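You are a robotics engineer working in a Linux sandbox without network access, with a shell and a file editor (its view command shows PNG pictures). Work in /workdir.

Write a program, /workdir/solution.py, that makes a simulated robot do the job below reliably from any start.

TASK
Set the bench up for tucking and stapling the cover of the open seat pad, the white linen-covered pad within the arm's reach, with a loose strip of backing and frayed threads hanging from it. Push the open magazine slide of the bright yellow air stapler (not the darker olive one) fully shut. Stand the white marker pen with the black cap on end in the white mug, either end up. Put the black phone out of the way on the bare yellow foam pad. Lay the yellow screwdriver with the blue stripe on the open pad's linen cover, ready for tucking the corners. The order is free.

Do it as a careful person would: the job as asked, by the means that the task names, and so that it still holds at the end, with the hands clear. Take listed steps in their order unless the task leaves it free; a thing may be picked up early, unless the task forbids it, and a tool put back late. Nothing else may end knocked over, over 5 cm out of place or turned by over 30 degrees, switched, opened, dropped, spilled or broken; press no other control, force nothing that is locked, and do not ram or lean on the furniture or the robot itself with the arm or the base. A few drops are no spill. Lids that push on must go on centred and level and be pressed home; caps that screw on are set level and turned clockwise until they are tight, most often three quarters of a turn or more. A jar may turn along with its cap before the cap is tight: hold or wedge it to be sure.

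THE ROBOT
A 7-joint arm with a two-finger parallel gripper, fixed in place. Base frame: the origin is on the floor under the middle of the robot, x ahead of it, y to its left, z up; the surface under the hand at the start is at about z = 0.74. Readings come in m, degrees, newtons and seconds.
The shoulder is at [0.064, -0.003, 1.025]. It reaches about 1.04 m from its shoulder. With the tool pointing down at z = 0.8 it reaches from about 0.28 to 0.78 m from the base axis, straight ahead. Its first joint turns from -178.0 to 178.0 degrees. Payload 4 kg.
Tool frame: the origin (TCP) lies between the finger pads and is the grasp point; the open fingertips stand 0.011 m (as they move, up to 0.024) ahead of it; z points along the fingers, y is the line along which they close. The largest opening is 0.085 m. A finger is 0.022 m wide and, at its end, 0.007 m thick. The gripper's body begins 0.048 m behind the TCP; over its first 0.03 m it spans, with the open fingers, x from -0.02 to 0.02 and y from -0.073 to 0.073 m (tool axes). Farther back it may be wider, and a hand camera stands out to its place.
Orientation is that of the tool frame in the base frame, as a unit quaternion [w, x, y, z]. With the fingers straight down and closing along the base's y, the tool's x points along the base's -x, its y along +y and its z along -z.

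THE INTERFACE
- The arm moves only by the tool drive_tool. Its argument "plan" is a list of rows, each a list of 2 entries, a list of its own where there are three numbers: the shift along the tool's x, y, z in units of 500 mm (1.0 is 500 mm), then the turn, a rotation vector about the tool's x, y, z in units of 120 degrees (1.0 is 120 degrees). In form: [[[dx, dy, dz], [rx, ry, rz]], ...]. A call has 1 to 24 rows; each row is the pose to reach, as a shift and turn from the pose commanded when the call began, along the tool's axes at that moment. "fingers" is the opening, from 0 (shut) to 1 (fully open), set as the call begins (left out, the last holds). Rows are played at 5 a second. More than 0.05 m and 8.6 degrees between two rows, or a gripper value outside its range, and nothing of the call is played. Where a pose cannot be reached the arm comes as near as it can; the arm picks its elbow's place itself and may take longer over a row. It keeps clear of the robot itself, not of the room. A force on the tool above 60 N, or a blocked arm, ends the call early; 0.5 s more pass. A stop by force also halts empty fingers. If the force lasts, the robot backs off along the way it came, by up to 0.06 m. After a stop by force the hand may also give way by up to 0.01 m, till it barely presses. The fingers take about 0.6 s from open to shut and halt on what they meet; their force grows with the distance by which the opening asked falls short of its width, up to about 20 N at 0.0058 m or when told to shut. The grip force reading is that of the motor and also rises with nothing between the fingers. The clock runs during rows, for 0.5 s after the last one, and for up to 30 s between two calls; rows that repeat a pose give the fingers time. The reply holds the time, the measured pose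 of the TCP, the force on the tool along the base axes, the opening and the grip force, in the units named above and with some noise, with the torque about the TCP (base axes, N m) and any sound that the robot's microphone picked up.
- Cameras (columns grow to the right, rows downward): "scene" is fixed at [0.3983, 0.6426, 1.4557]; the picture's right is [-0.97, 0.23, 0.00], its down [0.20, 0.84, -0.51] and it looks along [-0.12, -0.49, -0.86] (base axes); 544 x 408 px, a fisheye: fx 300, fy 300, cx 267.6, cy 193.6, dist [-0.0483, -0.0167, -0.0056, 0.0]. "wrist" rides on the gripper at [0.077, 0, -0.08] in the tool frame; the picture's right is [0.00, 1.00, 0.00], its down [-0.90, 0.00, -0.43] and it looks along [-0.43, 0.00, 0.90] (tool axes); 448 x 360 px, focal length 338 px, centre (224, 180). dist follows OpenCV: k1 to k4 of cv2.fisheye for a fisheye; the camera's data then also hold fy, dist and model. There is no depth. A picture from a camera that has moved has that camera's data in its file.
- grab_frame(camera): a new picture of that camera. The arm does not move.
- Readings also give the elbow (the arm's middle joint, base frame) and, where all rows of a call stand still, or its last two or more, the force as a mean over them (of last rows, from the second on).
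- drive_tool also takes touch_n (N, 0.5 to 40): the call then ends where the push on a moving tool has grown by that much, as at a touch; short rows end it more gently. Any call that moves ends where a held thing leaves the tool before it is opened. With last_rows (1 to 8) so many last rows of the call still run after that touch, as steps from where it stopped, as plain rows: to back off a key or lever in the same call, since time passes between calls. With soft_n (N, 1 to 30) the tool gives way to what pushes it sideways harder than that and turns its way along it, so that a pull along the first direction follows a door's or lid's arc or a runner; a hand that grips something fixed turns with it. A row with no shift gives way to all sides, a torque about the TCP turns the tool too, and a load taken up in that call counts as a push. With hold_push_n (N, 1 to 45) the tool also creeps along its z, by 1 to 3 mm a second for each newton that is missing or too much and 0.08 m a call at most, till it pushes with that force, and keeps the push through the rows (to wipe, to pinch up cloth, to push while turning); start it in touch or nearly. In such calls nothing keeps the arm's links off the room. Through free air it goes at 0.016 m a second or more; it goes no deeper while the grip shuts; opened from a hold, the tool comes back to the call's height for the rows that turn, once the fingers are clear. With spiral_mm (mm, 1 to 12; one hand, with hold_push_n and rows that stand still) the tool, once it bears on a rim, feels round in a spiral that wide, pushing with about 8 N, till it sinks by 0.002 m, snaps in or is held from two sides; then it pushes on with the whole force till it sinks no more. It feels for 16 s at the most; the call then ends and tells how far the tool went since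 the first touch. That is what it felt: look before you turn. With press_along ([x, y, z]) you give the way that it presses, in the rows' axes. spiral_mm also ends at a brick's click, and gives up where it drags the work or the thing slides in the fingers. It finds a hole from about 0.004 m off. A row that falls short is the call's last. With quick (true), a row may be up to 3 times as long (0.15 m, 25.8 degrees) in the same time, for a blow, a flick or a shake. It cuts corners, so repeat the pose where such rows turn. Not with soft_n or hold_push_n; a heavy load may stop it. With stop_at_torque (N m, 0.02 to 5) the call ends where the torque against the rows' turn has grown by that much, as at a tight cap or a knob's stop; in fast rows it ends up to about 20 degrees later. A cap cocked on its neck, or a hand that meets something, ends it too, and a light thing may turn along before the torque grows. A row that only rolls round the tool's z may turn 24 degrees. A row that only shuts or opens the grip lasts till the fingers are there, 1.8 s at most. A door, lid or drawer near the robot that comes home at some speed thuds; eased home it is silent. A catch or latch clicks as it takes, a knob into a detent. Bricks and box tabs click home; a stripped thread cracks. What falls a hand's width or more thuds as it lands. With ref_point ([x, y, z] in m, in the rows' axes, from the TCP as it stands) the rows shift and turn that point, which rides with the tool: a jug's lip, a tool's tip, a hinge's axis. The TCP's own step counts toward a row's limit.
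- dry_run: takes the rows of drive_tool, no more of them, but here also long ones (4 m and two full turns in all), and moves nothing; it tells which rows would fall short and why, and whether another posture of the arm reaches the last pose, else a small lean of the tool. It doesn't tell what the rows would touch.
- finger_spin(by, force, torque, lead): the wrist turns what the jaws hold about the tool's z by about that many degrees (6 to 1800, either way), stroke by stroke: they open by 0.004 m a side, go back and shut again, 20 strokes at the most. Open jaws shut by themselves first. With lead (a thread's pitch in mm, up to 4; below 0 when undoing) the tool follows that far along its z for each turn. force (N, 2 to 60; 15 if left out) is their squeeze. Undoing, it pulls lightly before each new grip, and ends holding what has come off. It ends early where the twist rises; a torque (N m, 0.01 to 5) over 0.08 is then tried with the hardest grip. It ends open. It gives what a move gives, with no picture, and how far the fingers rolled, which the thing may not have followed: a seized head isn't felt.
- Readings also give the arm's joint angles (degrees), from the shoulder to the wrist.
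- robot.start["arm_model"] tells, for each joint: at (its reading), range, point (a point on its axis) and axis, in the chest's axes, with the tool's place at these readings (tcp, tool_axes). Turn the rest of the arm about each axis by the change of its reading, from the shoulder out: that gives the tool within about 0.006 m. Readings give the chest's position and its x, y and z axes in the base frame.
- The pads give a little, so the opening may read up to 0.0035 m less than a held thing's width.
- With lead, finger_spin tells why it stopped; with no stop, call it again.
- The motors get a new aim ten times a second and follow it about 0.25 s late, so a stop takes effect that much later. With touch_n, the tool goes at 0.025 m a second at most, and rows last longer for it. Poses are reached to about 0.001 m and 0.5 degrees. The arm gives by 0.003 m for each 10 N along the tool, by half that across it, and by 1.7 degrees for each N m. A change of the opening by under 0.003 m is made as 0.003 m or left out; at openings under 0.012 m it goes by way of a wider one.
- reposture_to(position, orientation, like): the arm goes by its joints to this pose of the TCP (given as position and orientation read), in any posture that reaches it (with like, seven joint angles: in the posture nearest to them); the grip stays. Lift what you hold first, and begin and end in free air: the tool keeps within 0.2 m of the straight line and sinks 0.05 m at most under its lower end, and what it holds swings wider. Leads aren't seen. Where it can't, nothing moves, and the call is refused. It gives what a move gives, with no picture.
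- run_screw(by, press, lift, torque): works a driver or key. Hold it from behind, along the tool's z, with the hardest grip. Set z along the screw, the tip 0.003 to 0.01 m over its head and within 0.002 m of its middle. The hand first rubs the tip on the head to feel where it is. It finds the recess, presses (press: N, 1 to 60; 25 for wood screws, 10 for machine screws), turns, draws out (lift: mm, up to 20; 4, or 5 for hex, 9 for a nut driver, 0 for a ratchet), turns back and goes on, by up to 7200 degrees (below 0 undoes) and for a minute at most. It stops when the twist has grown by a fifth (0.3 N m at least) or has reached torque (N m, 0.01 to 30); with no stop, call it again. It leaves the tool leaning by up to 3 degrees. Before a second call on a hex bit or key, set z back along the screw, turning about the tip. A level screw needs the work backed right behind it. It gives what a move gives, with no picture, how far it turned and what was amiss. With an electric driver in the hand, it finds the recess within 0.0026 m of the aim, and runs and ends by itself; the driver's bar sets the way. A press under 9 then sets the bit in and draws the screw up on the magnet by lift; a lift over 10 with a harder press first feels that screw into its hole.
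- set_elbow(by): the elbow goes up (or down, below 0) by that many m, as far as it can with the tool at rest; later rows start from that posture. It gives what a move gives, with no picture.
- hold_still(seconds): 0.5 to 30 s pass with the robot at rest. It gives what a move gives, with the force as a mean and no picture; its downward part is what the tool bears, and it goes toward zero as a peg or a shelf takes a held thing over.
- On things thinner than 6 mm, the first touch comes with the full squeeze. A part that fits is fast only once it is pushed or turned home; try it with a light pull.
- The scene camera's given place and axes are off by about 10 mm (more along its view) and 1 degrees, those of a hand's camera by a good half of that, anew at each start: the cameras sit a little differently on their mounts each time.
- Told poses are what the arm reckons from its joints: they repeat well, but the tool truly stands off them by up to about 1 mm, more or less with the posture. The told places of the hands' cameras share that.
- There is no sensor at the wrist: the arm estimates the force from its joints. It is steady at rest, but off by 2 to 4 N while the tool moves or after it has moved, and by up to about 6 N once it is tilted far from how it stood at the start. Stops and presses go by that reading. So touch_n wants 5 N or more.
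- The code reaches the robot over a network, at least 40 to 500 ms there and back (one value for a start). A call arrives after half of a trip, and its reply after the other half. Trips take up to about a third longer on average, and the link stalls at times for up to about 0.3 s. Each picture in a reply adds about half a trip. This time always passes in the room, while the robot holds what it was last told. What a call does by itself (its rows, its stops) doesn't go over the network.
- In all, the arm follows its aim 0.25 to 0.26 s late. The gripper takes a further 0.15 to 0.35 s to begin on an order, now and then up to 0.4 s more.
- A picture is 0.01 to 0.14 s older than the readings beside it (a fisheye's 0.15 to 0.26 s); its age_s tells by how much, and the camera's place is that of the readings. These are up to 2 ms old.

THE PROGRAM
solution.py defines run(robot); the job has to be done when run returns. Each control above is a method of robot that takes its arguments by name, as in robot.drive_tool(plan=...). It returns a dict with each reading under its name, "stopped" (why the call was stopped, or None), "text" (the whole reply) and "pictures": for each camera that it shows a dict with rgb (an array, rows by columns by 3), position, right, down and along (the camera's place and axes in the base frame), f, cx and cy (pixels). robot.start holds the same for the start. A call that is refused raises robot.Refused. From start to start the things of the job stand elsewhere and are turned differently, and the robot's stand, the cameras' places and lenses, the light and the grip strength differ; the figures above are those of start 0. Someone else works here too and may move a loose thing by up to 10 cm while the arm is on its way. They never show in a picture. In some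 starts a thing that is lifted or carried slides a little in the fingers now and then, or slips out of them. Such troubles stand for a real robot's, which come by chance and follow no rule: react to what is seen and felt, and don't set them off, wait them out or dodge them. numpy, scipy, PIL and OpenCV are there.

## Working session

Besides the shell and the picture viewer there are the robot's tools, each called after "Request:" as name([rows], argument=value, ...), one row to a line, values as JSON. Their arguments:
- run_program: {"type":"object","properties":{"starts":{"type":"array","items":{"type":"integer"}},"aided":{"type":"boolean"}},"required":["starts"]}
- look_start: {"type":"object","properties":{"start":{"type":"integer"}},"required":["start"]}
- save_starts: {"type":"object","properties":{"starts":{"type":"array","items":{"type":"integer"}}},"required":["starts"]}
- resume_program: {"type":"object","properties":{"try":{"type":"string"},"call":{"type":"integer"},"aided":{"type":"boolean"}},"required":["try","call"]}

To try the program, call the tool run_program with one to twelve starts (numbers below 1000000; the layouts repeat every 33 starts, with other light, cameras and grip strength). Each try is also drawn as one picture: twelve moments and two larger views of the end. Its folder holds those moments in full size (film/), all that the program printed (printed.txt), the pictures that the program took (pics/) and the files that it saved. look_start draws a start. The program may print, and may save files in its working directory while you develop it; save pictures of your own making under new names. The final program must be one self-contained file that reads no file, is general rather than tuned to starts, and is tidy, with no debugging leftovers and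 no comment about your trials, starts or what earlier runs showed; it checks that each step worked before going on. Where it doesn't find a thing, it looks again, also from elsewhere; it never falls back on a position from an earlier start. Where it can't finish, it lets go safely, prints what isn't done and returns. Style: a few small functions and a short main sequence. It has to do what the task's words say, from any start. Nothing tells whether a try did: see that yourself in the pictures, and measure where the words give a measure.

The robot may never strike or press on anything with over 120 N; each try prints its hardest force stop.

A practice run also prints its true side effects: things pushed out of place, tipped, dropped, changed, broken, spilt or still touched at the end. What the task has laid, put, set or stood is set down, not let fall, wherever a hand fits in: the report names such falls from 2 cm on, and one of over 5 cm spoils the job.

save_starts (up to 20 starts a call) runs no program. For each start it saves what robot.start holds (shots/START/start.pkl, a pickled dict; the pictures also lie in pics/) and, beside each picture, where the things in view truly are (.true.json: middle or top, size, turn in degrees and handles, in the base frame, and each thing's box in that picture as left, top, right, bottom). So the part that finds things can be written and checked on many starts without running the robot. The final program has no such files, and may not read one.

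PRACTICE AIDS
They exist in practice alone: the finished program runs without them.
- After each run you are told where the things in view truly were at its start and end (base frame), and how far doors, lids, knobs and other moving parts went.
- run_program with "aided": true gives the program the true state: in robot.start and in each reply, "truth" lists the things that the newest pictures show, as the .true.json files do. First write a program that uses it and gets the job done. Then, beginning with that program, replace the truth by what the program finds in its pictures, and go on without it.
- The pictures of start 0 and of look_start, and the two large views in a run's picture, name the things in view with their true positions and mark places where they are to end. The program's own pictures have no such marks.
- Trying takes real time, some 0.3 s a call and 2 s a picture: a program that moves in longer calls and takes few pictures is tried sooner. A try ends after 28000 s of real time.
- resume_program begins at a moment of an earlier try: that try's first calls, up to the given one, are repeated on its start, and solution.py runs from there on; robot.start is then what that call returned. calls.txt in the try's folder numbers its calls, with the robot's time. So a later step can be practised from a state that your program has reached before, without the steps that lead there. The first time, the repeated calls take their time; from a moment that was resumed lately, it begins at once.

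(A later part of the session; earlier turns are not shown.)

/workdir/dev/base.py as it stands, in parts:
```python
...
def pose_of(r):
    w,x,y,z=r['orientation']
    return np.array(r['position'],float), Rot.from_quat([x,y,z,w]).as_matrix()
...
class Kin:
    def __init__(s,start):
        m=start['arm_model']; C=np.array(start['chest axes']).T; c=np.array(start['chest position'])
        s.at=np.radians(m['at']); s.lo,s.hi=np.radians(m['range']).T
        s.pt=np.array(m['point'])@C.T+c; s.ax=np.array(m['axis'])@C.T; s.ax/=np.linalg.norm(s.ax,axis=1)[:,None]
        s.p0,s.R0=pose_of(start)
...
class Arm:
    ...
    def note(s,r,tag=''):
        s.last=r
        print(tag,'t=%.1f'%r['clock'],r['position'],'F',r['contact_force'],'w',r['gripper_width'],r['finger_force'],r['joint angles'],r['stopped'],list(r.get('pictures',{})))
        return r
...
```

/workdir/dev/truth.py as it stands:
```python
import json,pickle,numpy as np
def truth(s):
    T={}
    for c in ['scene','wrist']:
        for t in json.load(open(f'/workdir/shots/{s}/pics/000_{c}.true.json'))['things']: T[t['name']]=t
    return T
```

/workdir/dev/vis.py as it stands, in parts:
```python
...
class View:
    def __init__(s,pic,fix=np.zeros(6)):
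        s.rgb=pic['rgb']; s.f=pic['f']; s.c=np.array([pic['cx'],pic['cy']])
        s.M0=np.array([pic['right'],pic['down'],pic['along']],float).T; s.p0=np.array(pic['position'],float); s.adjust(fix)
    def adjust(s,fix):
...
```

View /workdir/viz/a.png

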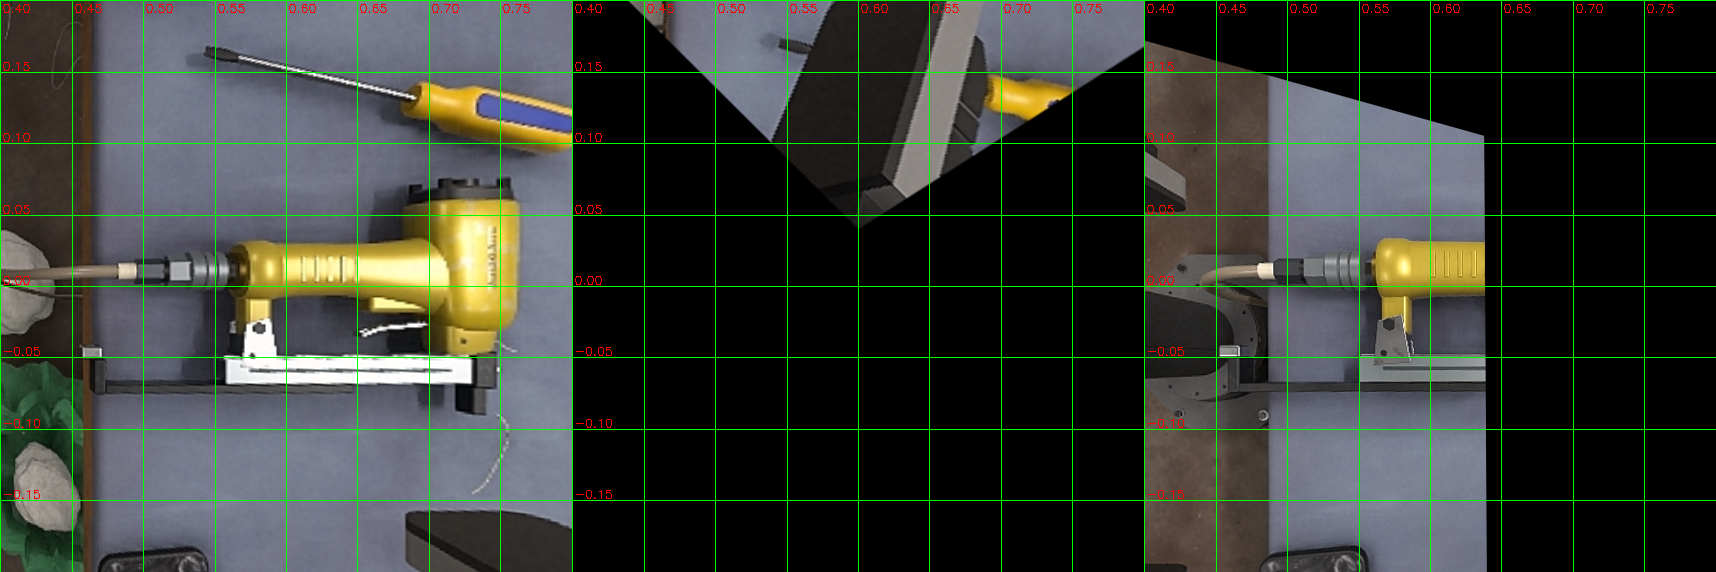

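```bash
cd /workdir; mkdir -p src; cat > src/10_head.py <<'E'
"""Sets the upholstery bench up: shuts the stapler's magazine, lays the screwdriver on the
linen pad, puts the phone on the foam pad and stands the marker in the mug.

Lengths are in metres and angles in radians, in the robot's base frame.
"""
import itertools
from collections import namedtuple

import cv2
import numpy as np
from scipy import ndimage
from scipy.optimize import least_squares, minimize
from scipy.spatial.transform import Rotation

BENCH_Z = 0.74
TRAVEL_Z = 0.98
FULL_OPENING = 0.085
STAND_OFF = 0.11
UP = np.array([0.0, 0.0, 1.0])
rad = np.radians

# Outlines in each thing's own frame (u along it, v to its left), as rounded blocks:
# (u, v, half length, half width, corner radius, height).
SHAPES = {
    "stapler": [(0.076, 0.030, 0.033, 0.051, 0.008, 0.044), (-0.014, 0.020, 0.070, 0.020, 0.010, 0.042),
                (0.003, -0.053, 0.098, 0.013, 0.002, 0.034), (0.087, -0.050, 0.014, 0.033, 0.002, 0.036),
                (-0.067, -0.020, 0.013, 0.025, 0.002, 0.034), (-0.160, 0.018, 0.080, 0.013, 0.010, 0.036)],
    "slide": [(0.045, -0.008, 0.045, 0.004, 0.001, 0.032), (0.000, 0.004, 0.010, 0.016, 0.001, 0.032)],
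    "screwdriver": [(-0.070, 0.0, 0.062, 0.015, 0.008, 0.030), (0.062, 0.0, 0.070, 0.004, 0.002, 0.019)],
    "phone": [(0.0, 0.0, 0.076, 0.039, 0.012, 0.010)],
    "marker": [(0.0, 0.0, 0.0675, 0.009, 0.003, 0.018)],
    "mug": [(0.0, 0.0, 0.039, 0.039, 0.039, 0.095), (0.055, 0.0, 0.022, 0.008, 0.006, 0.088)],
    "foam": [(0.0, 0.0, 0.226, 0.226, 0.050, 0.056)],
    "linen": [(0.0, 0.0, 0.226, 0.226, 0.040, 0.058)],
}
MUG_RADIUS, MUG_HEIGHT, MUG_FLOOR = 0.039, 0.095, 0.007
MARKER_HALF = 0.0675
SLIDE_SHUT_U, SLIDE_V, SLIDE_HEIGHT = -0.102, -0.054, 0.022

# How each loose thing is gripped: its width there, the opening for the approach, the
# fingertips' height over the bench, and the places along it that may be taken.
Grip = namedtuple("Grip", "width opening tip_height places")
GRIPS = {
    "screwdriver": Grip(0.030, 0.048, 0.004, (-0.052, -0.066, -0.082, -0.098)),
    "phone": Grip(0.077, FULL_OPENING, 0.001, (0.0, -0.008, 0.008)),
    "marker": Grip(0.018, 0.038, 0.0015, (-0.043, 0.043)),
}


# ---------------------------------------------------------------- geometry

def turn(axis, angle):
    return cv2.Rodrigues(np.asarray(axis, float) * angle)[0]


def rotvec(matrix):
    return Rotation.from_matrix(matrix).as_rotvec()


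def heading(angle):
    return np.array([np.cos(angle), np.sin(angle), 0.0])


def wrap(angle):
    return (angle + np.pi) % (2 * np.pi) - np.pi


def tool_axes(azimuth, tilt=0.0, lean=0.0):
    """Fingers down, tilted towards the azimuth, with the camera on that side; lean tips them sideways."""
    return turn(UP, azimuth) @ turn((1, 0, 0), lean) @ turn((0, 1, 0), -tilt) @ np.diag([1.0, -1.0, -1.0])


class Pose(namedtuple("Pose", "p R")):
    """Place and axes of the tool."""

    def shifted(self, by):
        return Pose(self.p + by, self.R)

    def backed(self, distance):
        return self.shifted(-distance * self.R[:, 2])

    def to_base(self, points):
        return points @ self.R.T + self.p

    def to_tool(self, points):
        return (points - self.p) @ self.R

    def gap(self, other):
        return np.linalg.norm(other.p - self.p), np.linalg.norm(rotvec(self.R.T @ other.R))

    def steps_to(self, other, step, twist=rad(7)):
        distance, angle = self.gap(other)
        count = max(1, int(np.ceil(max(distance / step, angle / twist))))
        spin = rotvec(self.R.T @ other.R)
        return [Pose(self.p + (other.p - self.p) * k, self.R @ turn(spin, k))
                for k in np.arange(1, count + 1) / count]


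class Spot(namedtuple("Spot", "x y yaw z", defaults=(BENCH_Z,))):
    """Where a thing lies: its middle, its heading and the height of its underside."""

    def at(self, u=0.0, v=0.0, height=0.0):
        u, v, height = (a[..., None] for a in np.broadcast_arrays(u, v, height))
        return (np.array([self.x, self.y, self.z]) + u * heading(self.yaw)
                + v * heading(self.yaw + np.pi / 2) + height * UP)

    def own(self, points):
        offset = points - self.at()
        return offset @ heading(self.yaw), offset @ heading(self.yaw + np.pi / 2)

    def distance(self, other):
        return np.hypot(self.x - other.x, self.y - other.y)


def block_distance(u, v, block):
    """Signed distance from a rounded block's outline, seen from above."""
    bu, bv, half_u, half_v, radius = block[:5]
    du, dv = np.abs(u - bu) - half_u + radius, np.abs(v - bv) - half_v + radius
    return np.hypot(np.maximum(du, 0), np.maximum(dv, 0)) + np.minimum(np.maximum(du, dv), 0) - radius


def clearance(points, things, skip=()):
    """Least distance from the points to the things on the bench; negative inside them."""
    least = 1.0
    for name, spot in things.items():
        if name not in skip:
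            u, v = spot.own(points)
            for block in SHAPES[name]:
                side, above = block_distance(u, v, block), points[:, 2] - spot.z - block[5]
                outside = np.hypot(np.maximum(side, 0), np.maximum(above, 0))
                least = min(least, (outside + np.minimum(np.maximum(side, above), 0)).min())
    return least


def box_points(low, high, step):
    grid = np.meshgrid(*(np.linspace(a, b, int(np.ceil((b - a) / step)) + 1) for a, b in zip(low, high)))
    return np.stack(grid, -1).reshape(-1, 3)


def thing_points(name, spot):
    """Points that fill a thing's underside and top."""
    local = np.vstack([box_points((u - a, v - b, 0), (u + a, v + b, h), 0.03) for u, v, a, b, _, h in SHAPES[name]])
    return spot.at(*local.T)


def fingertip(opening):
    """How far the fingertips stand ahead of the TCP; they move on an arc."""
    return np.sqrt(0.0568 ** 2 - (opening / 2 - 0.0054) ** 2) - 0.032


def finger_points(opening):
    half, tip = opening / 2, fingertip(opening)
    one = np.vstack([box_points((-0.011, half, tip - 0.018), (0.011, half + 0.007, tip), 0.008),
                     box_points((-0.011, half, tip - 0.038), (0.011, half + 0.013, tip - 0.022), 0.012),
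                     box_points((-0.019, half, -0.078), (0.019, half + 0.030, tip - 0.044), 0.015)])
    return np.vstack([one, one * (1, -1, 1)])


def body_points():
    ring = np.array([heading(a) for a in np.linspace(0, 2 * np.pi, 12, endpoint=False)])
    barrel = [ring * (0.038 if z > -0.22 else 0.048) + z * UP for z in np.arange(-0.078, -0.36, -0.025)]
    return np.vstack(barrel + [box_points((-0.02, -0.04, -0.078), (0.02, 0.04, -0.048), 0.02),
                               box_points((-0.058, -0.018, -0.11), (-0.035, 0.018, -0.068), 0.02),
                               box_points((0.058, -0.015, -0.105), (0.098, 0.015, -0.068), 0.02),
                               box_points((0.04, -0.047, -0.16), (0.078, 0.047, -0.118), 0.025)])


BODY = body_points()


def hand_points(opening):
    return np.vstack([finger_points(opening), BODY])

E
cat > src/20_arm.py <<'E'

# ---------------------------------------------------------------- the arm

def measured_pose(reading):
    w, x, y, z = reading["orientation"]
    return Pose(np.array(reading["position"], float), Rotation.from_quat([x, y, z, w]).as_matrix())


class Kinematics:
    """The arm's model, for choosing poses and postures before moving."""

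    def __init__(self, start):
        model, chest = start["arm_model"], np.array(start["chest axes"])
        self.rest, self.rest_pose = rad(model["at"]), measured_pose(start)
        self.low, self.high = (rad(model["range"]) + rad([5, -5])).T
        self.points = np.array(model["point"]) @ chest + start["chest position"]
        self.axes = np.array(model["axis"]) @ chest
        self.axes /= np.linalg.norm(self.axes, axis=1, keepdims=True)
        self.shoulder = np.array([*self.points[0, :2], self.points[1, 2]])
        chain = [self.points[1], self.points[3], self.points[5], self.rest_pose.p]
        self.upper, self.fore, self.hand = np.linalg.norm(np.diff(chain, axis=0), axis=1)

    def forward(self, joints):
        R, shift, points, axes = np.eye(3), np.zeros(3), [], []
        for point, axis, angle in zip(self.points, self.axes, joints - self.rest):
            points.append(R @ point + shift)
            axes.append(R @ axis)
            step = turn(axis, angle)
            shift, R = shift + R @ (point - step @ point), R @ step
        return Pose(R @ self.rest_pose.p + shift, R @ self.rest_pose.R), np.array(points), np.array(axes)

    def stretch(self, p, R):
        """Distance from the shoulder to the wrist, as a share of the straight arm."""
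        return np.linalg.norm(p - self.hand * R[:, 2] - self.shoulder, axis=-1) / (self.upper + self.fore)

    def strain(self, p, R):
        """0 at a comfortable reach, 1 at the limit."""
        stretch = self.stretch(p, R)
        return np.maximum(np.maximum(stretch - 0.92, 0) / 0.068, np.maximum(0.48 - stretch, 0) / 0.11)

    def solve(self, pose, joints):
        for _ in range(30):
            now, points, axes = self.forward(joints)
            error = np.r_[pose.p - now.p, 0.3 * rotvec(pose.R @ now.R.T)]
            if np.linalg.norm(error) < 1e-3:
                return joints
            jacobian = np.r_[np.cross(axes, now.p - points).T, 0.3 * axes.T]
            step = jacobian.T @ np.linalg.solve(jacobian @ jacobian.T + 1e-4 * np.eye(6), error)
            joints = np.clip(joints + step * min(1, 0.3 / np.abs(step).max()), self.low, self.high)
        return None

    def postures(self, pose):
        """Elbow-up postures that reach the pose, the least twisted first."""
        if self.strain(*pose) > 1:
            return []
        wrist = pose.backed(self.hand).p - self.shoulder
        a, b, c = self.upper, self.fore, np.linalg.norm(wrist)
        pitch = np.arccos(wrist[2] / c) - np.arccos((a * a + c * c - b * b) / (2 * a * c))
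        bend = np.arccos((c * c - a * a - b * b) / (2 * a * b))
        joints = np.array([np.arctan2(wrist[1], wrist[0]), pitch, 0, bend, 0, 0, 0])
        straight, _, axes = self.forward(joints)
        frame = np.c_[np.cross(axes[5], axes[4]), axes[5], axes[4]]
        first, middle, last = Rotation.from_matrix(frame.T @ pose.R @ straight.R.T @ frame).as_euler("ZYZ")
        last *= np.sign(axes[4] @ axes[6])
        seeds = [(first, middle, last), (wrap(first + np.pi), -middle, wrap(last + np.pi))]
        found = [self.solve(pose, np.clip(np.r_[joints[:4], seed], self.low, self.high)) for seed in seeds]
        return sorted((q for q in found if q is not None and abs(q[2]) < rad(45)), key=self.twist)

    @staticmethod
    def twist(joints):
        return np.sum((joints[[2, 4, 6]] / rad([90, 150, 170])) ** 2)

    def follow(self, joints, poses):
        """The posture after moving through the poses, or None where a joint would run out."""
        for pose in poses:
            before = joints
            joints = self.solve(pose, joints) if self.strain(*pose) <= 1 else None
            if joints is None or abs(joints[2]) > rad(70) or np.abs(joints - before).max() > rad(60):
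                return None
        return joints


class Trouble(Exception):
    """A step did not go as planned; the job is taken up again from a new look."""


class Arm:
    """Motions of the arm and gripper, keeping track of the commanded pose."""

    def __init__(self, robot):
        self.robot, self.reading = robot, robot.start
        self.model = Kinematics(robot.start)
        self.pose = measured_pose(robot.start)

    @property
    def opening(self):
        return self.reading["gripper_width"]

    @property
    def joints(self):
        return rad(self.reading["joint angles"])

    def rows(self, poses):
        return [[(self.pose.to_tool(p) / 0.5).tolist(), (rotvec(self.pose.R.T @ R) / rad(120)).tolist()]
                for p, R in poses]

    def note(self, reading, aim):
        """Takes in a reply and tells whether the tool got to its aim."""
        self.reading = reading
        distance, angle = aim.gap(measured_pose(reading))
        arrived = not reading["stopped"] and distance < 0.005 and angle < rad(2.5)
        self.pose = aim if arrived else measured_pose(reading)
        debug_move(reading, arrived, distance, angle)  # DEV
        return arrived

    def drive(self, poses, **options):
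        for first in range(0, len(poses), 20):
            part = poses[first:first + 20]
            if not self.note(self.robot.drive_tool(plan=self.rows(part), **options), part[-1]):
                return False
        return True

    def line(self, pose, step=0.03, **options):
        return self.drive(self.pose.steps_to(pose, step), **options)

    def go(self, pose, step=0.03):
        if not self.line(pose, step):
            raise Trouble("the arm was stopped on its way")

    def can_follow(self, poses):
        stride = int(np.ceil(len(poses) / 23))
        reply = self.robot.dry_run(plan=self.rows(poses[::-stride][::-1]))
        debug("dry", reply["text"][:200])  # DEV
        return not reply.get("would fall short")

    def set_opening(self, opening):
        self.drive([self.pose] * 5, fingers=float(np.clip(opening / FULL_OPENING, 0, 1)))

    def reposture(self, pose, joints):
        x, y, z, w = Rotation.from_matrix(pose.R).as_quat().tolist()
        try:
            reply = self.robot.reposture_to(position=pose.p.tolist(), orientation=[w, x, y, z],
                                            like=np.degrees(joints).tolist())
        except self.robot.Refused as refusal:
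            raise Trouble(f"no way to a pose: {refusal}")
        if not self.note(reply, pose) and self.pose.gap(pose)[0] > 0.02:
            raise Trouble("the arm was stopped on its way")

    def overhead(self, pose, height=TRAVEL_Z):
        """The pose raised to travelling height, drawn in or out as far as the reach demands."""
        raised = pose.shifted(max(height - pose.p[2], 0) * UP)
        outward = (raised.backed(self.model.hand).p - self.model.shoulder) * (1, 1, 0)
        outward /= np.linalg.norm(outward)
        shifts = sorted(np.arange(-0.2, 0.2, 0.01), key=abs)
        options = (raised.shifted(shift * outward) for shift in shifts)
        return next((option for option in options if self.model.strain(*option) < 0.9), raised)

    def rise(self):
        if self.pose.p[2] < TRAVEL_Z - 0.005:
            self.line(self.overhead(self.pose))

    def travel(self, pose, joints=None):
        """Takes the empty hand to a pose by way of travelling height."""
        if joints is None:
            joints = next(iter(self.model.postures(pose)), None)
        if joints is None:
            raise Trouble("a pose is out of reach")
        if self.pose.gap(pose)[0] < 0.02 and np.abs(joints - self.joints).max() < rad(40):
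            return self.go(pose)
        above = self.overhead(pose)
        like = self.model.follow(joints, pose.steps_to(above, 0.03))
        self.rise()
        self.reposture(above, joints if like is None else like)
        if above.gap(pose)[0] > 0.001:
            self.go(pose)

    def lower_until_touch(self, depth):
        """Lowers the tool until it meets something; a touch counts once it is felt twice at one height."""
        bottom, felt = self.pose.shifted(-depth * UP), None
        for _ in range(5):
            if self.line(bottom, 0.004, touch_n=6):
                return False
            height = self.pose.p[2]
            if felt is not None and abs(height - felt) < 0.002:
                return True
            felt = height
            self.line(Pose(np.r_[bottom.p[:2], height + 0.006], bottom.R), 0.004)
        return not self.line(bottom, 0.004, touch_n=8)

E
cat > src/40_plan.py <<'E'

# ---------------------------------------------------------------- planning

Grasp = namedtuple("Grasp", "cost place flip tilt lean")
Plan = namedtuple("Plan", "grasp joints route")


def grasp_pose(name, spot, grasp):
    """The tool's pose with the pads centred on the grasp's place and the fingertips just off the bench."""
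    grip, height = GRIPS[name], SHAPES[name][0][5]
    R = tool_axes(spot.yaw + grasp.flip * np.pi, grasp.tilt, grasp.lean)
    rise = np.cross(R[:, 1], heading(spot.yaw + grasp.flip * np.pi))
    tips = np.vstack([finger_points(grip.width), finger_points(grip.opening)]) @ R.T
    p = spot.at(grasp.place, 0, height / 2)
    p = p + rise * (spot.z + grip.tip_height - p[2] - tips[:, 2].min()) / rise[2]
    tip = fingertip(grip.width)
    pad = box_points((-0.011, 0, tip - 0.037), (0.011, 0, tip), 0.002) @ R.T + p
    touching = pad[pad[:, 2] < max(spot.z + 0.8 * height, pad[:, 2].min() + 0.002)]
    return Pose(p + (grasp.place - spot.own(touching)[0].mean()) * heading(spot.yaw), R)


def grasp_options(name):
    """All ways to take a thing, each with a cost that grows with its awkwardness."""
    places = GRIPS[name].places
    tilts = {"phone": range(0, 55, 5), "marker": range(-20, 55, 10), "screwdriver": range(-30, 55, 10)}[name]
    leans = (0,) if name == "phone" else (0, -7, 7, -14, 14, -21, 21)
    for place, flip, tilt, lean in itertools.product(places, (0, 1), tilts, leans):
        cost = abs(lean) / 7 + (0.5 + abs(tilt) / 20 if tilt < 0 else 0)
        if name == "marker":
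            towards_free_end = (place < 0) != bool(flip)
            cost += abs((tilt if towards_free_end else -tilt) - 35) / 25 + (0 if towards_free_end else 2)
        else:
            cost += abs(place - places[0]) / 0.02 + abs(tilt) / 40
        yield Grasp(cost, place, flip, rad(tilt), rad(lean))


def grasp_room(name, pose, things):
    """How far the hand stays from the other things on its way in and out."""
    hand = hand_points(GRIPS[name].opening)
    way = [pose.backed(d) for d in (0, 0.015, 0.04, 0.075, STAND_OFF)] + [pose.shifted(0.03 * UP)]
    if pose.to_base(BODY)[:, 2].min() < things[name].z + 0.012:
        return -1.0
    return clearance(np.vstack([step.to_base(hand) for step in way]), things, skip=(name,))


def free_grasps(model, name, things):
    """The grasps that are within reach and clear of other things, the best first."""
    found = []
    for grasp in grasp_options(name):
        pose = grasp_pose(name, things[name], grasp)
        strain = max(model.strain(*step) for step in (pose, pose.backed(STAND_OFF), pose.shifted(0.05 * UP)))
        room = grasp_room(name, pose, things) if strain < 1 else -1
        if room > 0.002:
            found.append(grasp._replace(cost=grasp.cost + 1.5 * strain ** 2 + 3 * max(0, 1 - room / 0.012) ** 2))
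    return sorted(found)


def laying_poses(model, name, spot, pose, pad_name, things):
    """Poses that lay the held thing flat and well inside a pad, with their costs."""
    pad, block = things[pad_name], SHAPES[pad_name][0]
    grid = box_points((-0.18, -0.18, block[5]), (0.18, 0.18, block[5]), 0.012)
    middles, outline = pad.at(*grid.T), thing_points(name, spot) - spot.at()
    for angle in rad(np.arange(-180, 180, 10)):
        spin = turn(UP, angle)
        R, p = spin @ pose.R, middles + spin @ (pose.p - spot.at())
        margin = -block_distance(*pad.own(middles[:, None] + outline @ spin.T), block).max(axis=1)
        strain = np.maximum(model.strain(p, R), model.strain(p + 0.06 * UP, R))
        cost = 4 * np.maximum(0, 1 - margin / 0.10) ** 2 + strain ** 2 - margin + abs(angle) / np.pi * 0.5
        cost[(margin < 0.03) | (strain > 1)] = np.inf
        best = cost.argmin()
        if np.isfinite(cost[best]):
            yield cost[best], Pose(p[best], R)


def standing_poses(model, foot, axis, pose, mug):
    """Poses that stand the held marker's foot on the middle of the mug's floor, with their costs."""
    normal = np.cross(axis, -UP)
    upright = turn(normal / max(np.linalg.norm(normal), 1e-9), np.arctan2(np.linalg.norm(normal), -axis[2]))
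    for angle in rad(np.arange(-180, 180, 10)):
        spin = turn(UP, angle) @ upright
        goal = Pose(mug.at(height=MUG_FLOOR) + spin @ (pose.p - foot), spin @ pose.R)
        strain = max(model.strain(*goal), model.strain(*goal.shifted((MUG_HEIGHT + 0.02) * UP)))
        if strain < 1:
            yield 2 * strain ** 2 + abs(angle) / np.pi, goal


def carry_route(start, goal, load, things, name):
    """Poses from start to a point over the goal, as low as the things on the way allow."""
    for height in np.arange(goal.p[2] + (MUG_HEIGHT + 0.015 if name == "marker" else 0.035), 1.12, 0.02):
        over = Pose(np.r_[goal.p[:2], height], goal.R)
        raised = start.shifted(max(height - start.p[2], 0) * UP)
        across = raised.steps_to(over, 0.03)
        points = np.vstack([step.to_base(load) for step in [raised] + across])
        if clearance(points, things, skip=(name,)) > 0.018 and points[:, 2].min() > BENCH_Z + 0.02:
            return start.steps_to(raised, 0.02) + across
    return None


def delivery_routes(model, name, spot, pose, grasp, things):
    """Routes from a grasp to the thing's goal, each as (cost, route, goal), the best first."""
    if name == "marker":
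        end = -np.sign(grasp.place)
        goals = standing_poses(model, spot.at(end * MARKER_HALF, 0, 0.009), end * heading(spot.yaw), pose,
                               things["mug"])
    else:
        goals = laying_poses(model, name, spot, pose, GOALS[name], things)
    hand = hand_points(GRIPS[name].opening)
    load = np.vstack([hand, pose.to_tool(thing_points(name, spot))])
    for cost, goal in sorted(goals, key=lambda option: option[0]):
        points = np.vstack([goal.backed(d).to_base(hand) for d in (0, 0.04, 0.08)])
        skip = (name,) if name == "marker" else (name, GOALS[name])
        if clearance(points, things, skip) > 0.003 and points[:, 2].min() > BENCH_Z + 0.015:
            route = carry_route(pose, goal, load, things, name)
            if route:
                yield cost, route, goal


def plan_move(model, name, things):
    """The best grasp from which the thing can be brought to its goal, or None."""
    best, best_cost = None, np.inf
    for grasp in free_grasps(model, name, things)[:40]:
        if grasp.cost >= best_cost - 0.3:
            break
        pose = grasp_pose(name, things[name], grasp)
        ready = pose.backed(STAND_OFF)
        starts = [(q, model.follow(q, ready.steps_to(pose, 0.03))) for q in model.postures(ready)]
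        starts = [(q, down) for q, down in starts if down is not None]
        routes = delivery_routes(model, name, things[name], pose, grasp, things) if starts else ()
        for cost, route, goal in itertools.islice(routes, 8):
            if grasp.cost + cost >= best_cost:
                break
            for joints, down in starts:
                end = model.follow(down, route + route[-1].steps_to(goal, 0.04))
                total = np.inf if end is None else grasp.cost + cost + 0.5 * (model.twist(down) + model.twist(end))
                if total < best_cost:
                    best, best_cost = Plan(grasp, joints, route), total
    debug("plan", name, best and [np.round(best.grasp[:3], 3), np.degrees(best.grasp[3:]).round(), np.degrees(best.joints).round(), best.route[-1].p.round(3)], round(best_cost, 2))  # DEV
    return best


def push_pose(slide, tilt, flip, advance):
    """The shut fingers' pose with their side against the slide's end, moved on by advance."""
    R = tool_axes(slide.yaw + flip * np.pi, tilt)
    fingers = box_points((-0.011, 0, fingertip(0) - 0.03), (0.011, 0, fingertip(0)), 0.002) @ R.T
    height = SLIDE_HEIGHT - 0.012 - fingers[:, 2].min()
    level = fingers[np.abs(fingers[:, 2] + height - SLIDE_HEIGHT) < 0.008]
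    return Pose(slide.at(advance - (level @ heading(slide.yaw)).max(), 0, height), R)


def plan_push(model, things, travel):
    """Tilt, roll and posture for pushing the slide home, or None."""
    options = []
    for flip, tilt in itertools.product((0, 1), rad([0, 8, -8, 16, -16, 24])):
        start, end = (push_pose(things["slide"], tilt, flip, advance) for advance in (-0.02, travel + 0.008))
        ready = start.shifted(0.10 * UP)
        way = ready.steps_to(start, 0.03) + start.steps_to(end, 0.03)
        room = clearance(np.vstack([step.to_base(hand_points(0)) for step in way]), things, ("stapler", "slide"))
        strain = max(model.strain(*step) for step in [ready] + way)
        for joints in model.postures(ready):
            if room > 0.002 and model.follow(joints, way) is not None:
                options.append((abs(tilt - rad(4)) * 4 + strain ** 2 + flip + model.twist(joints), tilt, flip, joints))
    return min(options, key=lambda option: option[0])[1:] if options else None

E
cat > src/aided.py <<'E'

GOALS = {"screwdriver": "linen", "phone": "foam", "marker": "mug"}

def from_truth(truth):
    T={t['name']:t for t in truth}; out={}
    for n,k,dy in (('screwdriver','blue-striped screwdriver',0),('phone','mobile phone',90),('marker','marker pen',0),('mug','mug',0)):
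        if k in T:
            t=T[k]; c=np.array(t['centre']); yaw=rad(t['yaw']+dy)
            if n=='mug': c=c-0.018*heading(yaw)
            out[n]=Spot(c[0],c[1],yaw,t['foot_top_z'][0])
    t=T.get('foam of the bare seat pad')
    if t: out['foam']=Spot(t['top'][0],t['top'][1],rad(t['yaw']))
    t=T.get('linen cover')
    if t:
        d=np.subtract(t['own_corners'][2],t['own_corners'][1]); out['linen']=Spot(t['centre'][0],t['centre'][1],np.arctan2(d[1],d[0]))
    t=T.get('yellow air stapler magazine slide')
    if t:
        yaw=np.arctan2(-t['axis'][1],-t['axis'][0]); h=np.array(t['handles'][0])-0.003*heading(yaw)-0.002*heading(yaw+np.pi/2)
        out['slide']=Spot(h[0],h[1],yaw); c=out['slide'].at(t['now']-SLIDE_SHUT_U,-SLIDE_V); out['stapler']=Spot(c[0],c[1],yaw)
    return out
E
cat > src/dev.py <<'E'

import pickle, time
SHOTS=[]
def debug(*a): print(*a)
def debug_move(r,arrived,distance,angle):
    print('   t=%.1f'%r['clock'],r['position'],'F',r['contact_force'],'w',r['gripper_width'],[round(v) for v in r['joint angles']],'' if arrived else 'NOT ARRIVED %.4f %.1f'%(distance,np.degrees(angle)),r['stopped'] or '',r.get('heard',''))
def debug_shot(tag,reply,arm):
    SHOTS.append(dict(tag=tag,pic=reply['pictures']['wrist'],truth=reply.get('truth'),pose=tuple(arm.pose),opening=arm.opening,clock=arm.reading['clock']))
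    print('  shot',len(SHOTS)-1,tag)
def debug_save():
    pickle.dump(SHOTS,open('shots.pkl','wb'))
E
cat src/10_head.py src/20_arm.py src/40_plan.py src/aided.py src/dev.py > dev/lib.py
cat > dev/planall.py <<'E'
import sys,time; sys.path.insert(0,'/workdir/dev')
from lib import *
from truth import truth
for s in range(33):
    d=pickle.load(open(f'/workdir/shots/{s}/start.pkl','rb')); m=Kinematics(d); th=from_truth(truth(s).values())
    t=time.time(); print('==',s)
    p=plan_push(m,th,0.08); print('push',p and (np.degrees(p[0]).round(),p[1],np.degrees(p[2]).round()))
    for n in GOALS: plan_move(m,n,th)
    print('%.1fs'%(time.time()-t))
E
python3 dev/planall.py 2>&1 | sed 's/array//g; s/  */ /g' > viz/plan.txt; head -40 viz/plan.txt; grep -B4 None viz/plan.txt | grep -E '==|None'
```

```text
== 0
push (np.float64(0.0), 0, ([ 51., 14., 0., 129., 0., 37., -6.]))
plan screwdriver [([ 1.372, -0.066, 0. ]), ([0., 0.]), ([ 61., 56., -0., 47., 0., 77., -106.]), ([0.036, 0.652, 0.861])] 1.84
plan phone [([1., 0., 1.]), ([40., 0.]), ([ -6., 59., 0., 61., -31., 87., 136.]), ([0.724, 0.573, 0.85 ])] 1.7
plan marker [([ 0.2 , -0.043, 0. ]), ([30., 0.]), ([ 25., 35., -0., 104., 48., 38., -103.]), ([0.79 , 0.053, 0.975])] 1.06
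7.9s
== 1
push (np.float64(0.0), 0, ([-10., 23., 0., 114., 0., 43., 10.]))
plan screwdriver [([ 0.798, -0.052, 1. ]), ([10., 0.]), ([ 13., 49., -0., 63., 5., 59., -29.]), ([0.537, 0.42 , 0.863])] 1.08
plan phone None inf
plan marker [([ 3.001, -0.043, 0. ]), ([ 10., -14.]), ([-52., 56., -0., 51., -15., 63., 111.]), ([ 0.673, -0.304, 0.99 ])] 3.54
6.1s
== 2
push (np.float64(0.0), 0, ([-23., 14., 0., 128., -0., 38., 23.]))
plan screwdriver [([ 0. , -0.052, 1. ]), ([0., 0.]), ([ 11., 42., -0., 76., -0., 62., -17.]), ([0.584, 0.398, 0.861])] -0.06
plan phone [([1.001, 0. , 0. ]), ([35., 0.]), ([-67., 29., 0., 129., 101., -33., -40.]), ([ 0.911, -0.135, 0.85 ])] 2.06
plan marker [([0.2 , 0.043, 1. ]), ([30., 0.]), ([-68., 38., 0., 98., -43., 47., 110.]), ([ 0.628, -0.535, 0.975])] 1.08
7.2s
== 3
push (np.float64(0.0), 0, ([ 42., 19., 0., 121., -0., 41., 3.]))
plan screwdriver [([ 2.131, -0.082, 1. ]), ([10., 0.]), ([ 51., 62., -0., 36., -10., 81., 85.]), ([-0.077, 0.68 , 0.863])] 2.37
plan phone [([1., 0., 0.]), ([40., 0.]), ([-10., 35., 0., 123., -76., 40., 145.]), ([0.73 , 0.612, 0.85 ])] 2.98
plan marker [([ 0.6 , -0.043, 0. ]), ([20., 0.]), ([ 21., 28., -0., 110., 28., 31., -67.]), ([0.737, 0.173, 0.973])] 1.26
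7.0s
== 4
push (np.float64(0.0), 0, ([-11., 18., 0., 123., -0., 40., 11.]))
plan screwdriver [([ 1.43 , -0.066, 1. ]), ([0., 0.]), ([ 8., 58., 0., 42., -0., 79., 82.]), ([0.453, 0.529, 0.861])] 1.54
plan phone [([1.149, 0. , 0. ]), ([40., 0.]), ([-14., 33., -0., 130., -56., -28., 23.]), ([ 0.963, -0.049, 0.85 ])] 2.16
plan marker [([ 0.2 , -0.043, 0. ]), ([30., 0.]), ([-25., 39., -0., 96., 45., 36., -90.]), ([ 0.648, -0.504, 0.975])] 1.14
6.6s
== 5
push (np.float64(0.0), 0, ([ 18., 13., 0., 130., 0., 37., -18.]))
plan screwdriver [([ 0.25 , -0.052, 0. ]), ([10., 0.]), ([ 28., 51., -0., 59., 4., 61., -23.]), ([0.496, 0.543, 0.863])] 0.24
plan phone [([0.875, 0. , 0. ]), ([35., 0.]), ([ 4., 59., 17., 59., -10., 99., -170.]), ([ 0.913, -0.079, 0.85 ])] 1.99
plan marker [([ 0.6 , -0.043, 0. ]), ([20., 0.]), ([-34., 23., -0., 119., 32., 26., -71.]), ([ 0.543, -0.291, 0.973])] 1.09
8.7s
== 6
push (np.float64(0.0), 0, ([-19., 19., 0., 121., -0., 41., 19.]))
plan screwdriver [([ 0.723, -0.052, 0. ]), ([20., 0.]), ([ 9., 57., -0., 50., 4., 53., -11.]), ([0.526, 0.404, 0.863])] 0.7
plan phone [([1., 0., 0.]), ([40., 0.]), ([-55., 63., 0., 52., -28., 95., 139.]), ([ 0.952, -0.086, 0.85 ])] 2.47
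== 1
plan phone None inf
```

```bash
cd /workdir; grep -E 'phone' viz/plan.txt | cut -c1-130; python3 - <<'E'
import sys,time; sys.path.insert(0,'/workdir/dev')
from lib import *
from truth import truth
s=1
d=pickle.load(open(f'/workdir/shots/{s}/start.pkl','rb')); m=Kinematics(d); th=from_truth(truth(s).values())
print(m.upper,m.fore,m.hand,m.shoulder)
for g in free_grasps(m,'phone',th):
    if g.tilt<0.6 or g.place: continue
    pose=grasp_pose('phone',th['phone'],g); ready=pose.backed(STAND_OFF)
    st=[(q,m.follow(q,ready.steps_to(pose,0.03))) for q in m.postures(ready)]
    R=list(itertools.islice(delivery_routes(m,'phone',th['phone'],pose,g,th),8))
    print(g,[(np.degrees(a).round(),b if b is None else np.degrees(b).round()) for a,b in st],[(round(c,1),gl.p.round(2)) for c,r,gl in R])
E
```

```text
plan phone [([1., 0., 1.]), ([40., 0.]), ([ -6., 59., 0., 61., -31., 87., 136.]), ([0.724, 0.573, 0.85 ])] 1.7
plan phone None inf
plan phone [([1.001, 0. , 0. ]), ([35., 0.]), ([-67., 29., 0., 129., 101., -33., -40.]), ([ 0.911, -0.135, 0.85 ])] 2.06
plan phone [([1., 0., 0.]), ([40., 0.]), ([-10., 35., 0., 123., -76., 40., 145.]), ([0.73 , 0.612, 0.85 ])] 2.98
plan phone [([1.149, 0. , 0. ]), ([40., 0.]), ([-14., 33., -0., 130., -56., -28., 23.]), ([ 0.963, -0.049, 0.85 ])] 2.16
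plan phone [([0.875, 0. , 0. ]), ([35., 0.]), ([ 4., 59., 17., 59., -10., 99., -170.]), ([ 0.913, -0.079, 0.85 ])] 1.99
plan phone [([1., 0., 0.]), ([40., 0.]), ([-55., 63., 0., 52., -28., 95., 139.]), ([ 0.952, -0.086, 0.85 ])] 2.47
plan phone [([1.25, 0. , 1. ]), ([50., 0.]), ([-18., 47., 0., 108., 96., -47., -34.]), ([0.819, 0.503, 0.85 ])] 1.53
plan phone [([0.9, 0. , 0. ]), ([30., 0.]), ([-49., 25., -0., 130., -71., -10., 54.]), ([ 0.62 , -0.645, 0.85 ])] 2.1
plan phone [([0.828, 0. , 0. ]), ([30., 0.]), ([-45., 26., 0., 128., -81., 21., 120.]), ([ 0.915, -0.049, 0.85 ])] 2.32
plan phone [([1., 0., 0.]), ([40., 0.]), ([ 38., 65., 0., 48., 11., 105., -164.]), ([0.732, 0.564, 0.85 ])] 2.12
plan phone [([1.25, 0. , 1. ]), ([50., 0.]), ([ 35., 50., 0., 99., 75., 51., -139.]), ([0.849, 0.514, 0.89 ])] 2.77
plan phone [([0.888, 0. , 0. ]), ([35., 0.]), ([ -22., 64., 0., 45., 7., 105., -168.]), ([ 0.922, -0.11 , 0.85 ])] 2.33
plan phone [([0.75, 0. , 0. ]), ([30., 0.]), ([ -14., 60., 8., 52., -2., 98., -170.]), ([ 0.907, -0.107, 0.89 ])] 2.64
plan phone [([1.018, 0. , 0. ]), ([35., 0.]), ([ 19., 29., -0., 130., -43., -16., 27.]), ([0.938, 0.048, 0.85 ])] 2.08
plan phone [([1.25, 0. , 1. ]), ([50., 0.]), ([-70., 48., 0., 103., 81., -38., -38.]), ([ 0.884, -0.385, 0.85 ])] 1.5
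plan phone [([1.106, 0. , 1. ]), ([40., 0.]), ([ 3., 33., 0., 129., 78., -33., -29.]), ([0.777, 0.558, 0.85 ])] 2.8
plan phone [([1.421, 0. , 1. ]), ([40., 0.]), ([-22., 32., -0., 133., -4., -24., 2.]), ([ 0.962, -0.061, 0.85 ])] 2.07
plan phone [([0.985, 0. , 0. ]), ([35., 0.]), ([ 38., 66., 0., 41., 11., 106., -162.]), ([0.724, 0.557, 0.85 ])] 2.39
plan phone [([2.014, 0. , 1. ]), ([35., 0.]), ([-18., 26., -0., 138., 10., -19., -5.]), ([ 0.944, -0.056, 0.85 ])] 3.13
plan phone [([1., 0., 0.]), ([40., 0.]), ([-28., 42., 0., 102., -53., 53., 134.]), ([0.786, 0.505, 0.85 ])] 1.93
plan phone [([0.826, 0. , 0. ]), ([30., 0.]), ([-23., 26., -0., 128., 22., -4., -19.]), ([ 0.913, -0.073, 0.85 ])] 1.59
plan phone [([0.819, 0. , 1. ]), ([30., 0.]), ([-38., 26., 0., 128., -75., 24., 121.]), ([ 0.924, -0.069, 0.85 ])] 3.9
plan phone [([1.25, 0. , 1. ]), ([50., 0.]), ([-44., 43., -0., 123., 61., -42., -16.]), ([ 0.972, -0.074, 0.85 ])] 1.39
plan phone [([1.078, 0. , 0. ]), ([35., 0.]), ([ 12., 28., -0., 130., 64., -20., -35.]), ([0.729, 0.595, 0.85 ])] 3.21
plan phone [([1.356, 0. , 1. ]), ([45., 0.]), ([ 8., 37., 0., 131., 56., -37., -15.]), ([0.747, 0.61 , 0.85 ])] 1.99
plan phone [([1.205, 0. , 0. ]), ([35., 0.]), ([-66., 28., -0., 132., 8., -15., -5.]), ([ 0.638, -0.683, 0.85 ])] 3.05
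plan phone [([1.25, 0. , 1. ]), ([50., 0.]), ([-22., 46., 0., 111., 94., -48., -31.]), ([0.827, 0.494, 0.85 ])] 1.5
plan phone [([2.009, 0. , 0. ]), ([30., 0.]), ([ -3., 23., -0., 135., 8., -8., -6.]), ([ 0.927, -0.051, 0.85 ])] 3.79
plan phone [([1.251, 0. , 1. ]), ([35., 0.]), ([ -13., 69., 0., 35., 6., 111., -170.]), ([ 0.942, -0.092, 0.85 ])] 3.59
plan phone [([1.745, 0. , 1. ]), ([35., 0.]), ([ -6., 26., -0., 136., 20., -18., -10.]), ([ 0.937, -0.064, 0.85 ])] 2.65
plan phone [([1.024, 0. , 0. ]), ([40., 0.]), ([ 40., 67., 0., 44., 11., 108., -164.]), ([0.733, 0.563, 0.85 ])] 2.12
plan phone [([1., 0., 1.]), ([40., 0.]), ([ 37., 37., 0., 115., 67., 44., -139.]), ([0.786, 0.505, 0.85 ])] 2.25
0.42086982548051605 0.31441687295690735 0.3095002584813136 [ 5.9900e-02 -1.0000e-04  1.0249e+00]
Grasp(cost=np.float64(0.875), place=0.0, flip=1, tilt=np.float64(0.6108652381980153), lean=np.float64(0.0)) [(array([  -4.,   37.,   -0.,  107.,   55.,   44., -124.]), array([  -7.,   50.,    7.,  106.,   65.,   31., -133.])), (array([  -4.,   37.,    0.,  107., -125.,  -44.,   55.]), array([  -7.,   50.,    7.,  106., -115.,  -31.,   47.]))] []
Grasp(cost=np.float64(1.0), place=0.0, flip=1, tilt=np.float64(0.6981317007977318), lean=np.float64(0.0)) [(array([  -0.,   40.,    0.,  109., -119.,  -47.,   46.]), array([  -5.,   51.,    7.,  107., -107.,  -35.,   37.])), (array([  -0.,   40.,    0.,  108.,   61.,   47., -134.]), array([  -5.,   51.,    7.,  107.,   73.,   35., -143.]))] [(np.float64(2.5), array([ 0.98, -0.07,  0.81]))]
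Grasp(cost=np.float64(1.125), place=0.0, flip=1, tilt=np.float64(0.7853981633974483), lean=np.float64(0.0)) [(array([   4.,   43.,    0.,  109., -114.,  -51.,   37.]), array([  -2.,   54.,    6.,  107., -101.,  -40.,   29.])), (array([   3.,   43.,    0.,  109.,   66.,   51., -143.]), array([  -2.,   54.,    6.,  107.,   79.,   40., -151.]))] [(np.float64(1.6), array([ 0.99, -0.07,  0.81])), (np.float64(1.9), array([ 0.99, -0.04,  0.81])), (np.float64(1.9), array([ 0.99, -0.11,  0.81])), (np.float64(2.6), array([ 0.97, -0.14,  0.81])), (np.float64(2.6), array([ 0.98, -0.02,  0.81]))]
Grasp(cost=np.float64(1.25), place=0.0, flip=1, tilt=np.float64(0.8726646259971648), lean=np.float64(0.0)) [(array([   7.,   46.,    0.,  109., -110.,  -55.,   30.]), array([ -0.,  56.,   6., 108., -97., -45.,  22.])), (array([   7.,   46.,    0.,  109.,   69.,   55., -150.]), array([  -0.,   56.,    6.,  107.,   82.,   45., -158.]))] [(np.float64(1.0), array([ 1.  , -0.07,  0.81])), (np.float64(1.2), array([ 1.  , -0.04,  0.81])), (np.float64(1.2), array([ 1.  , -0.11,  0.81])), (np.float64(1.7), array([ 0.99, -0.15,  0.81])), (np.float64(1.8), array([ 1.  , -0.05,  0.81])), (np.float64(2.5), array([ 0.97, -0.19,  0.81])), (np.float64(2.7), array([ 0.98, -0.02,  0.81]))]
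Grasp(cost=np.float64(1.3477597901904428), place=0.0, flip=0, tilt=np.float64(0.6108652381980153), lean=np.float64(0.0)) [(array([-47.,  69.,   0.,  34., -21., 105., 142.]), array([-44.,  68.,  -1.,  56., -22.,  85., 146.])), (array([ -47.,   69.,    0.,   34.,  158., -105.,  -39.]), array([-44.,  68.,  -1.,  56., 158., -85., -34.]))] []
Grasp(cost=np.float64(2.473233445470181), place=0.0, flip=0, tilt=np.float64(0.6981317007977318), lean=np.float64(0.0)) [] [(np.float64(2.5), array([ 0.98, -0.07,  0.81]))]
```

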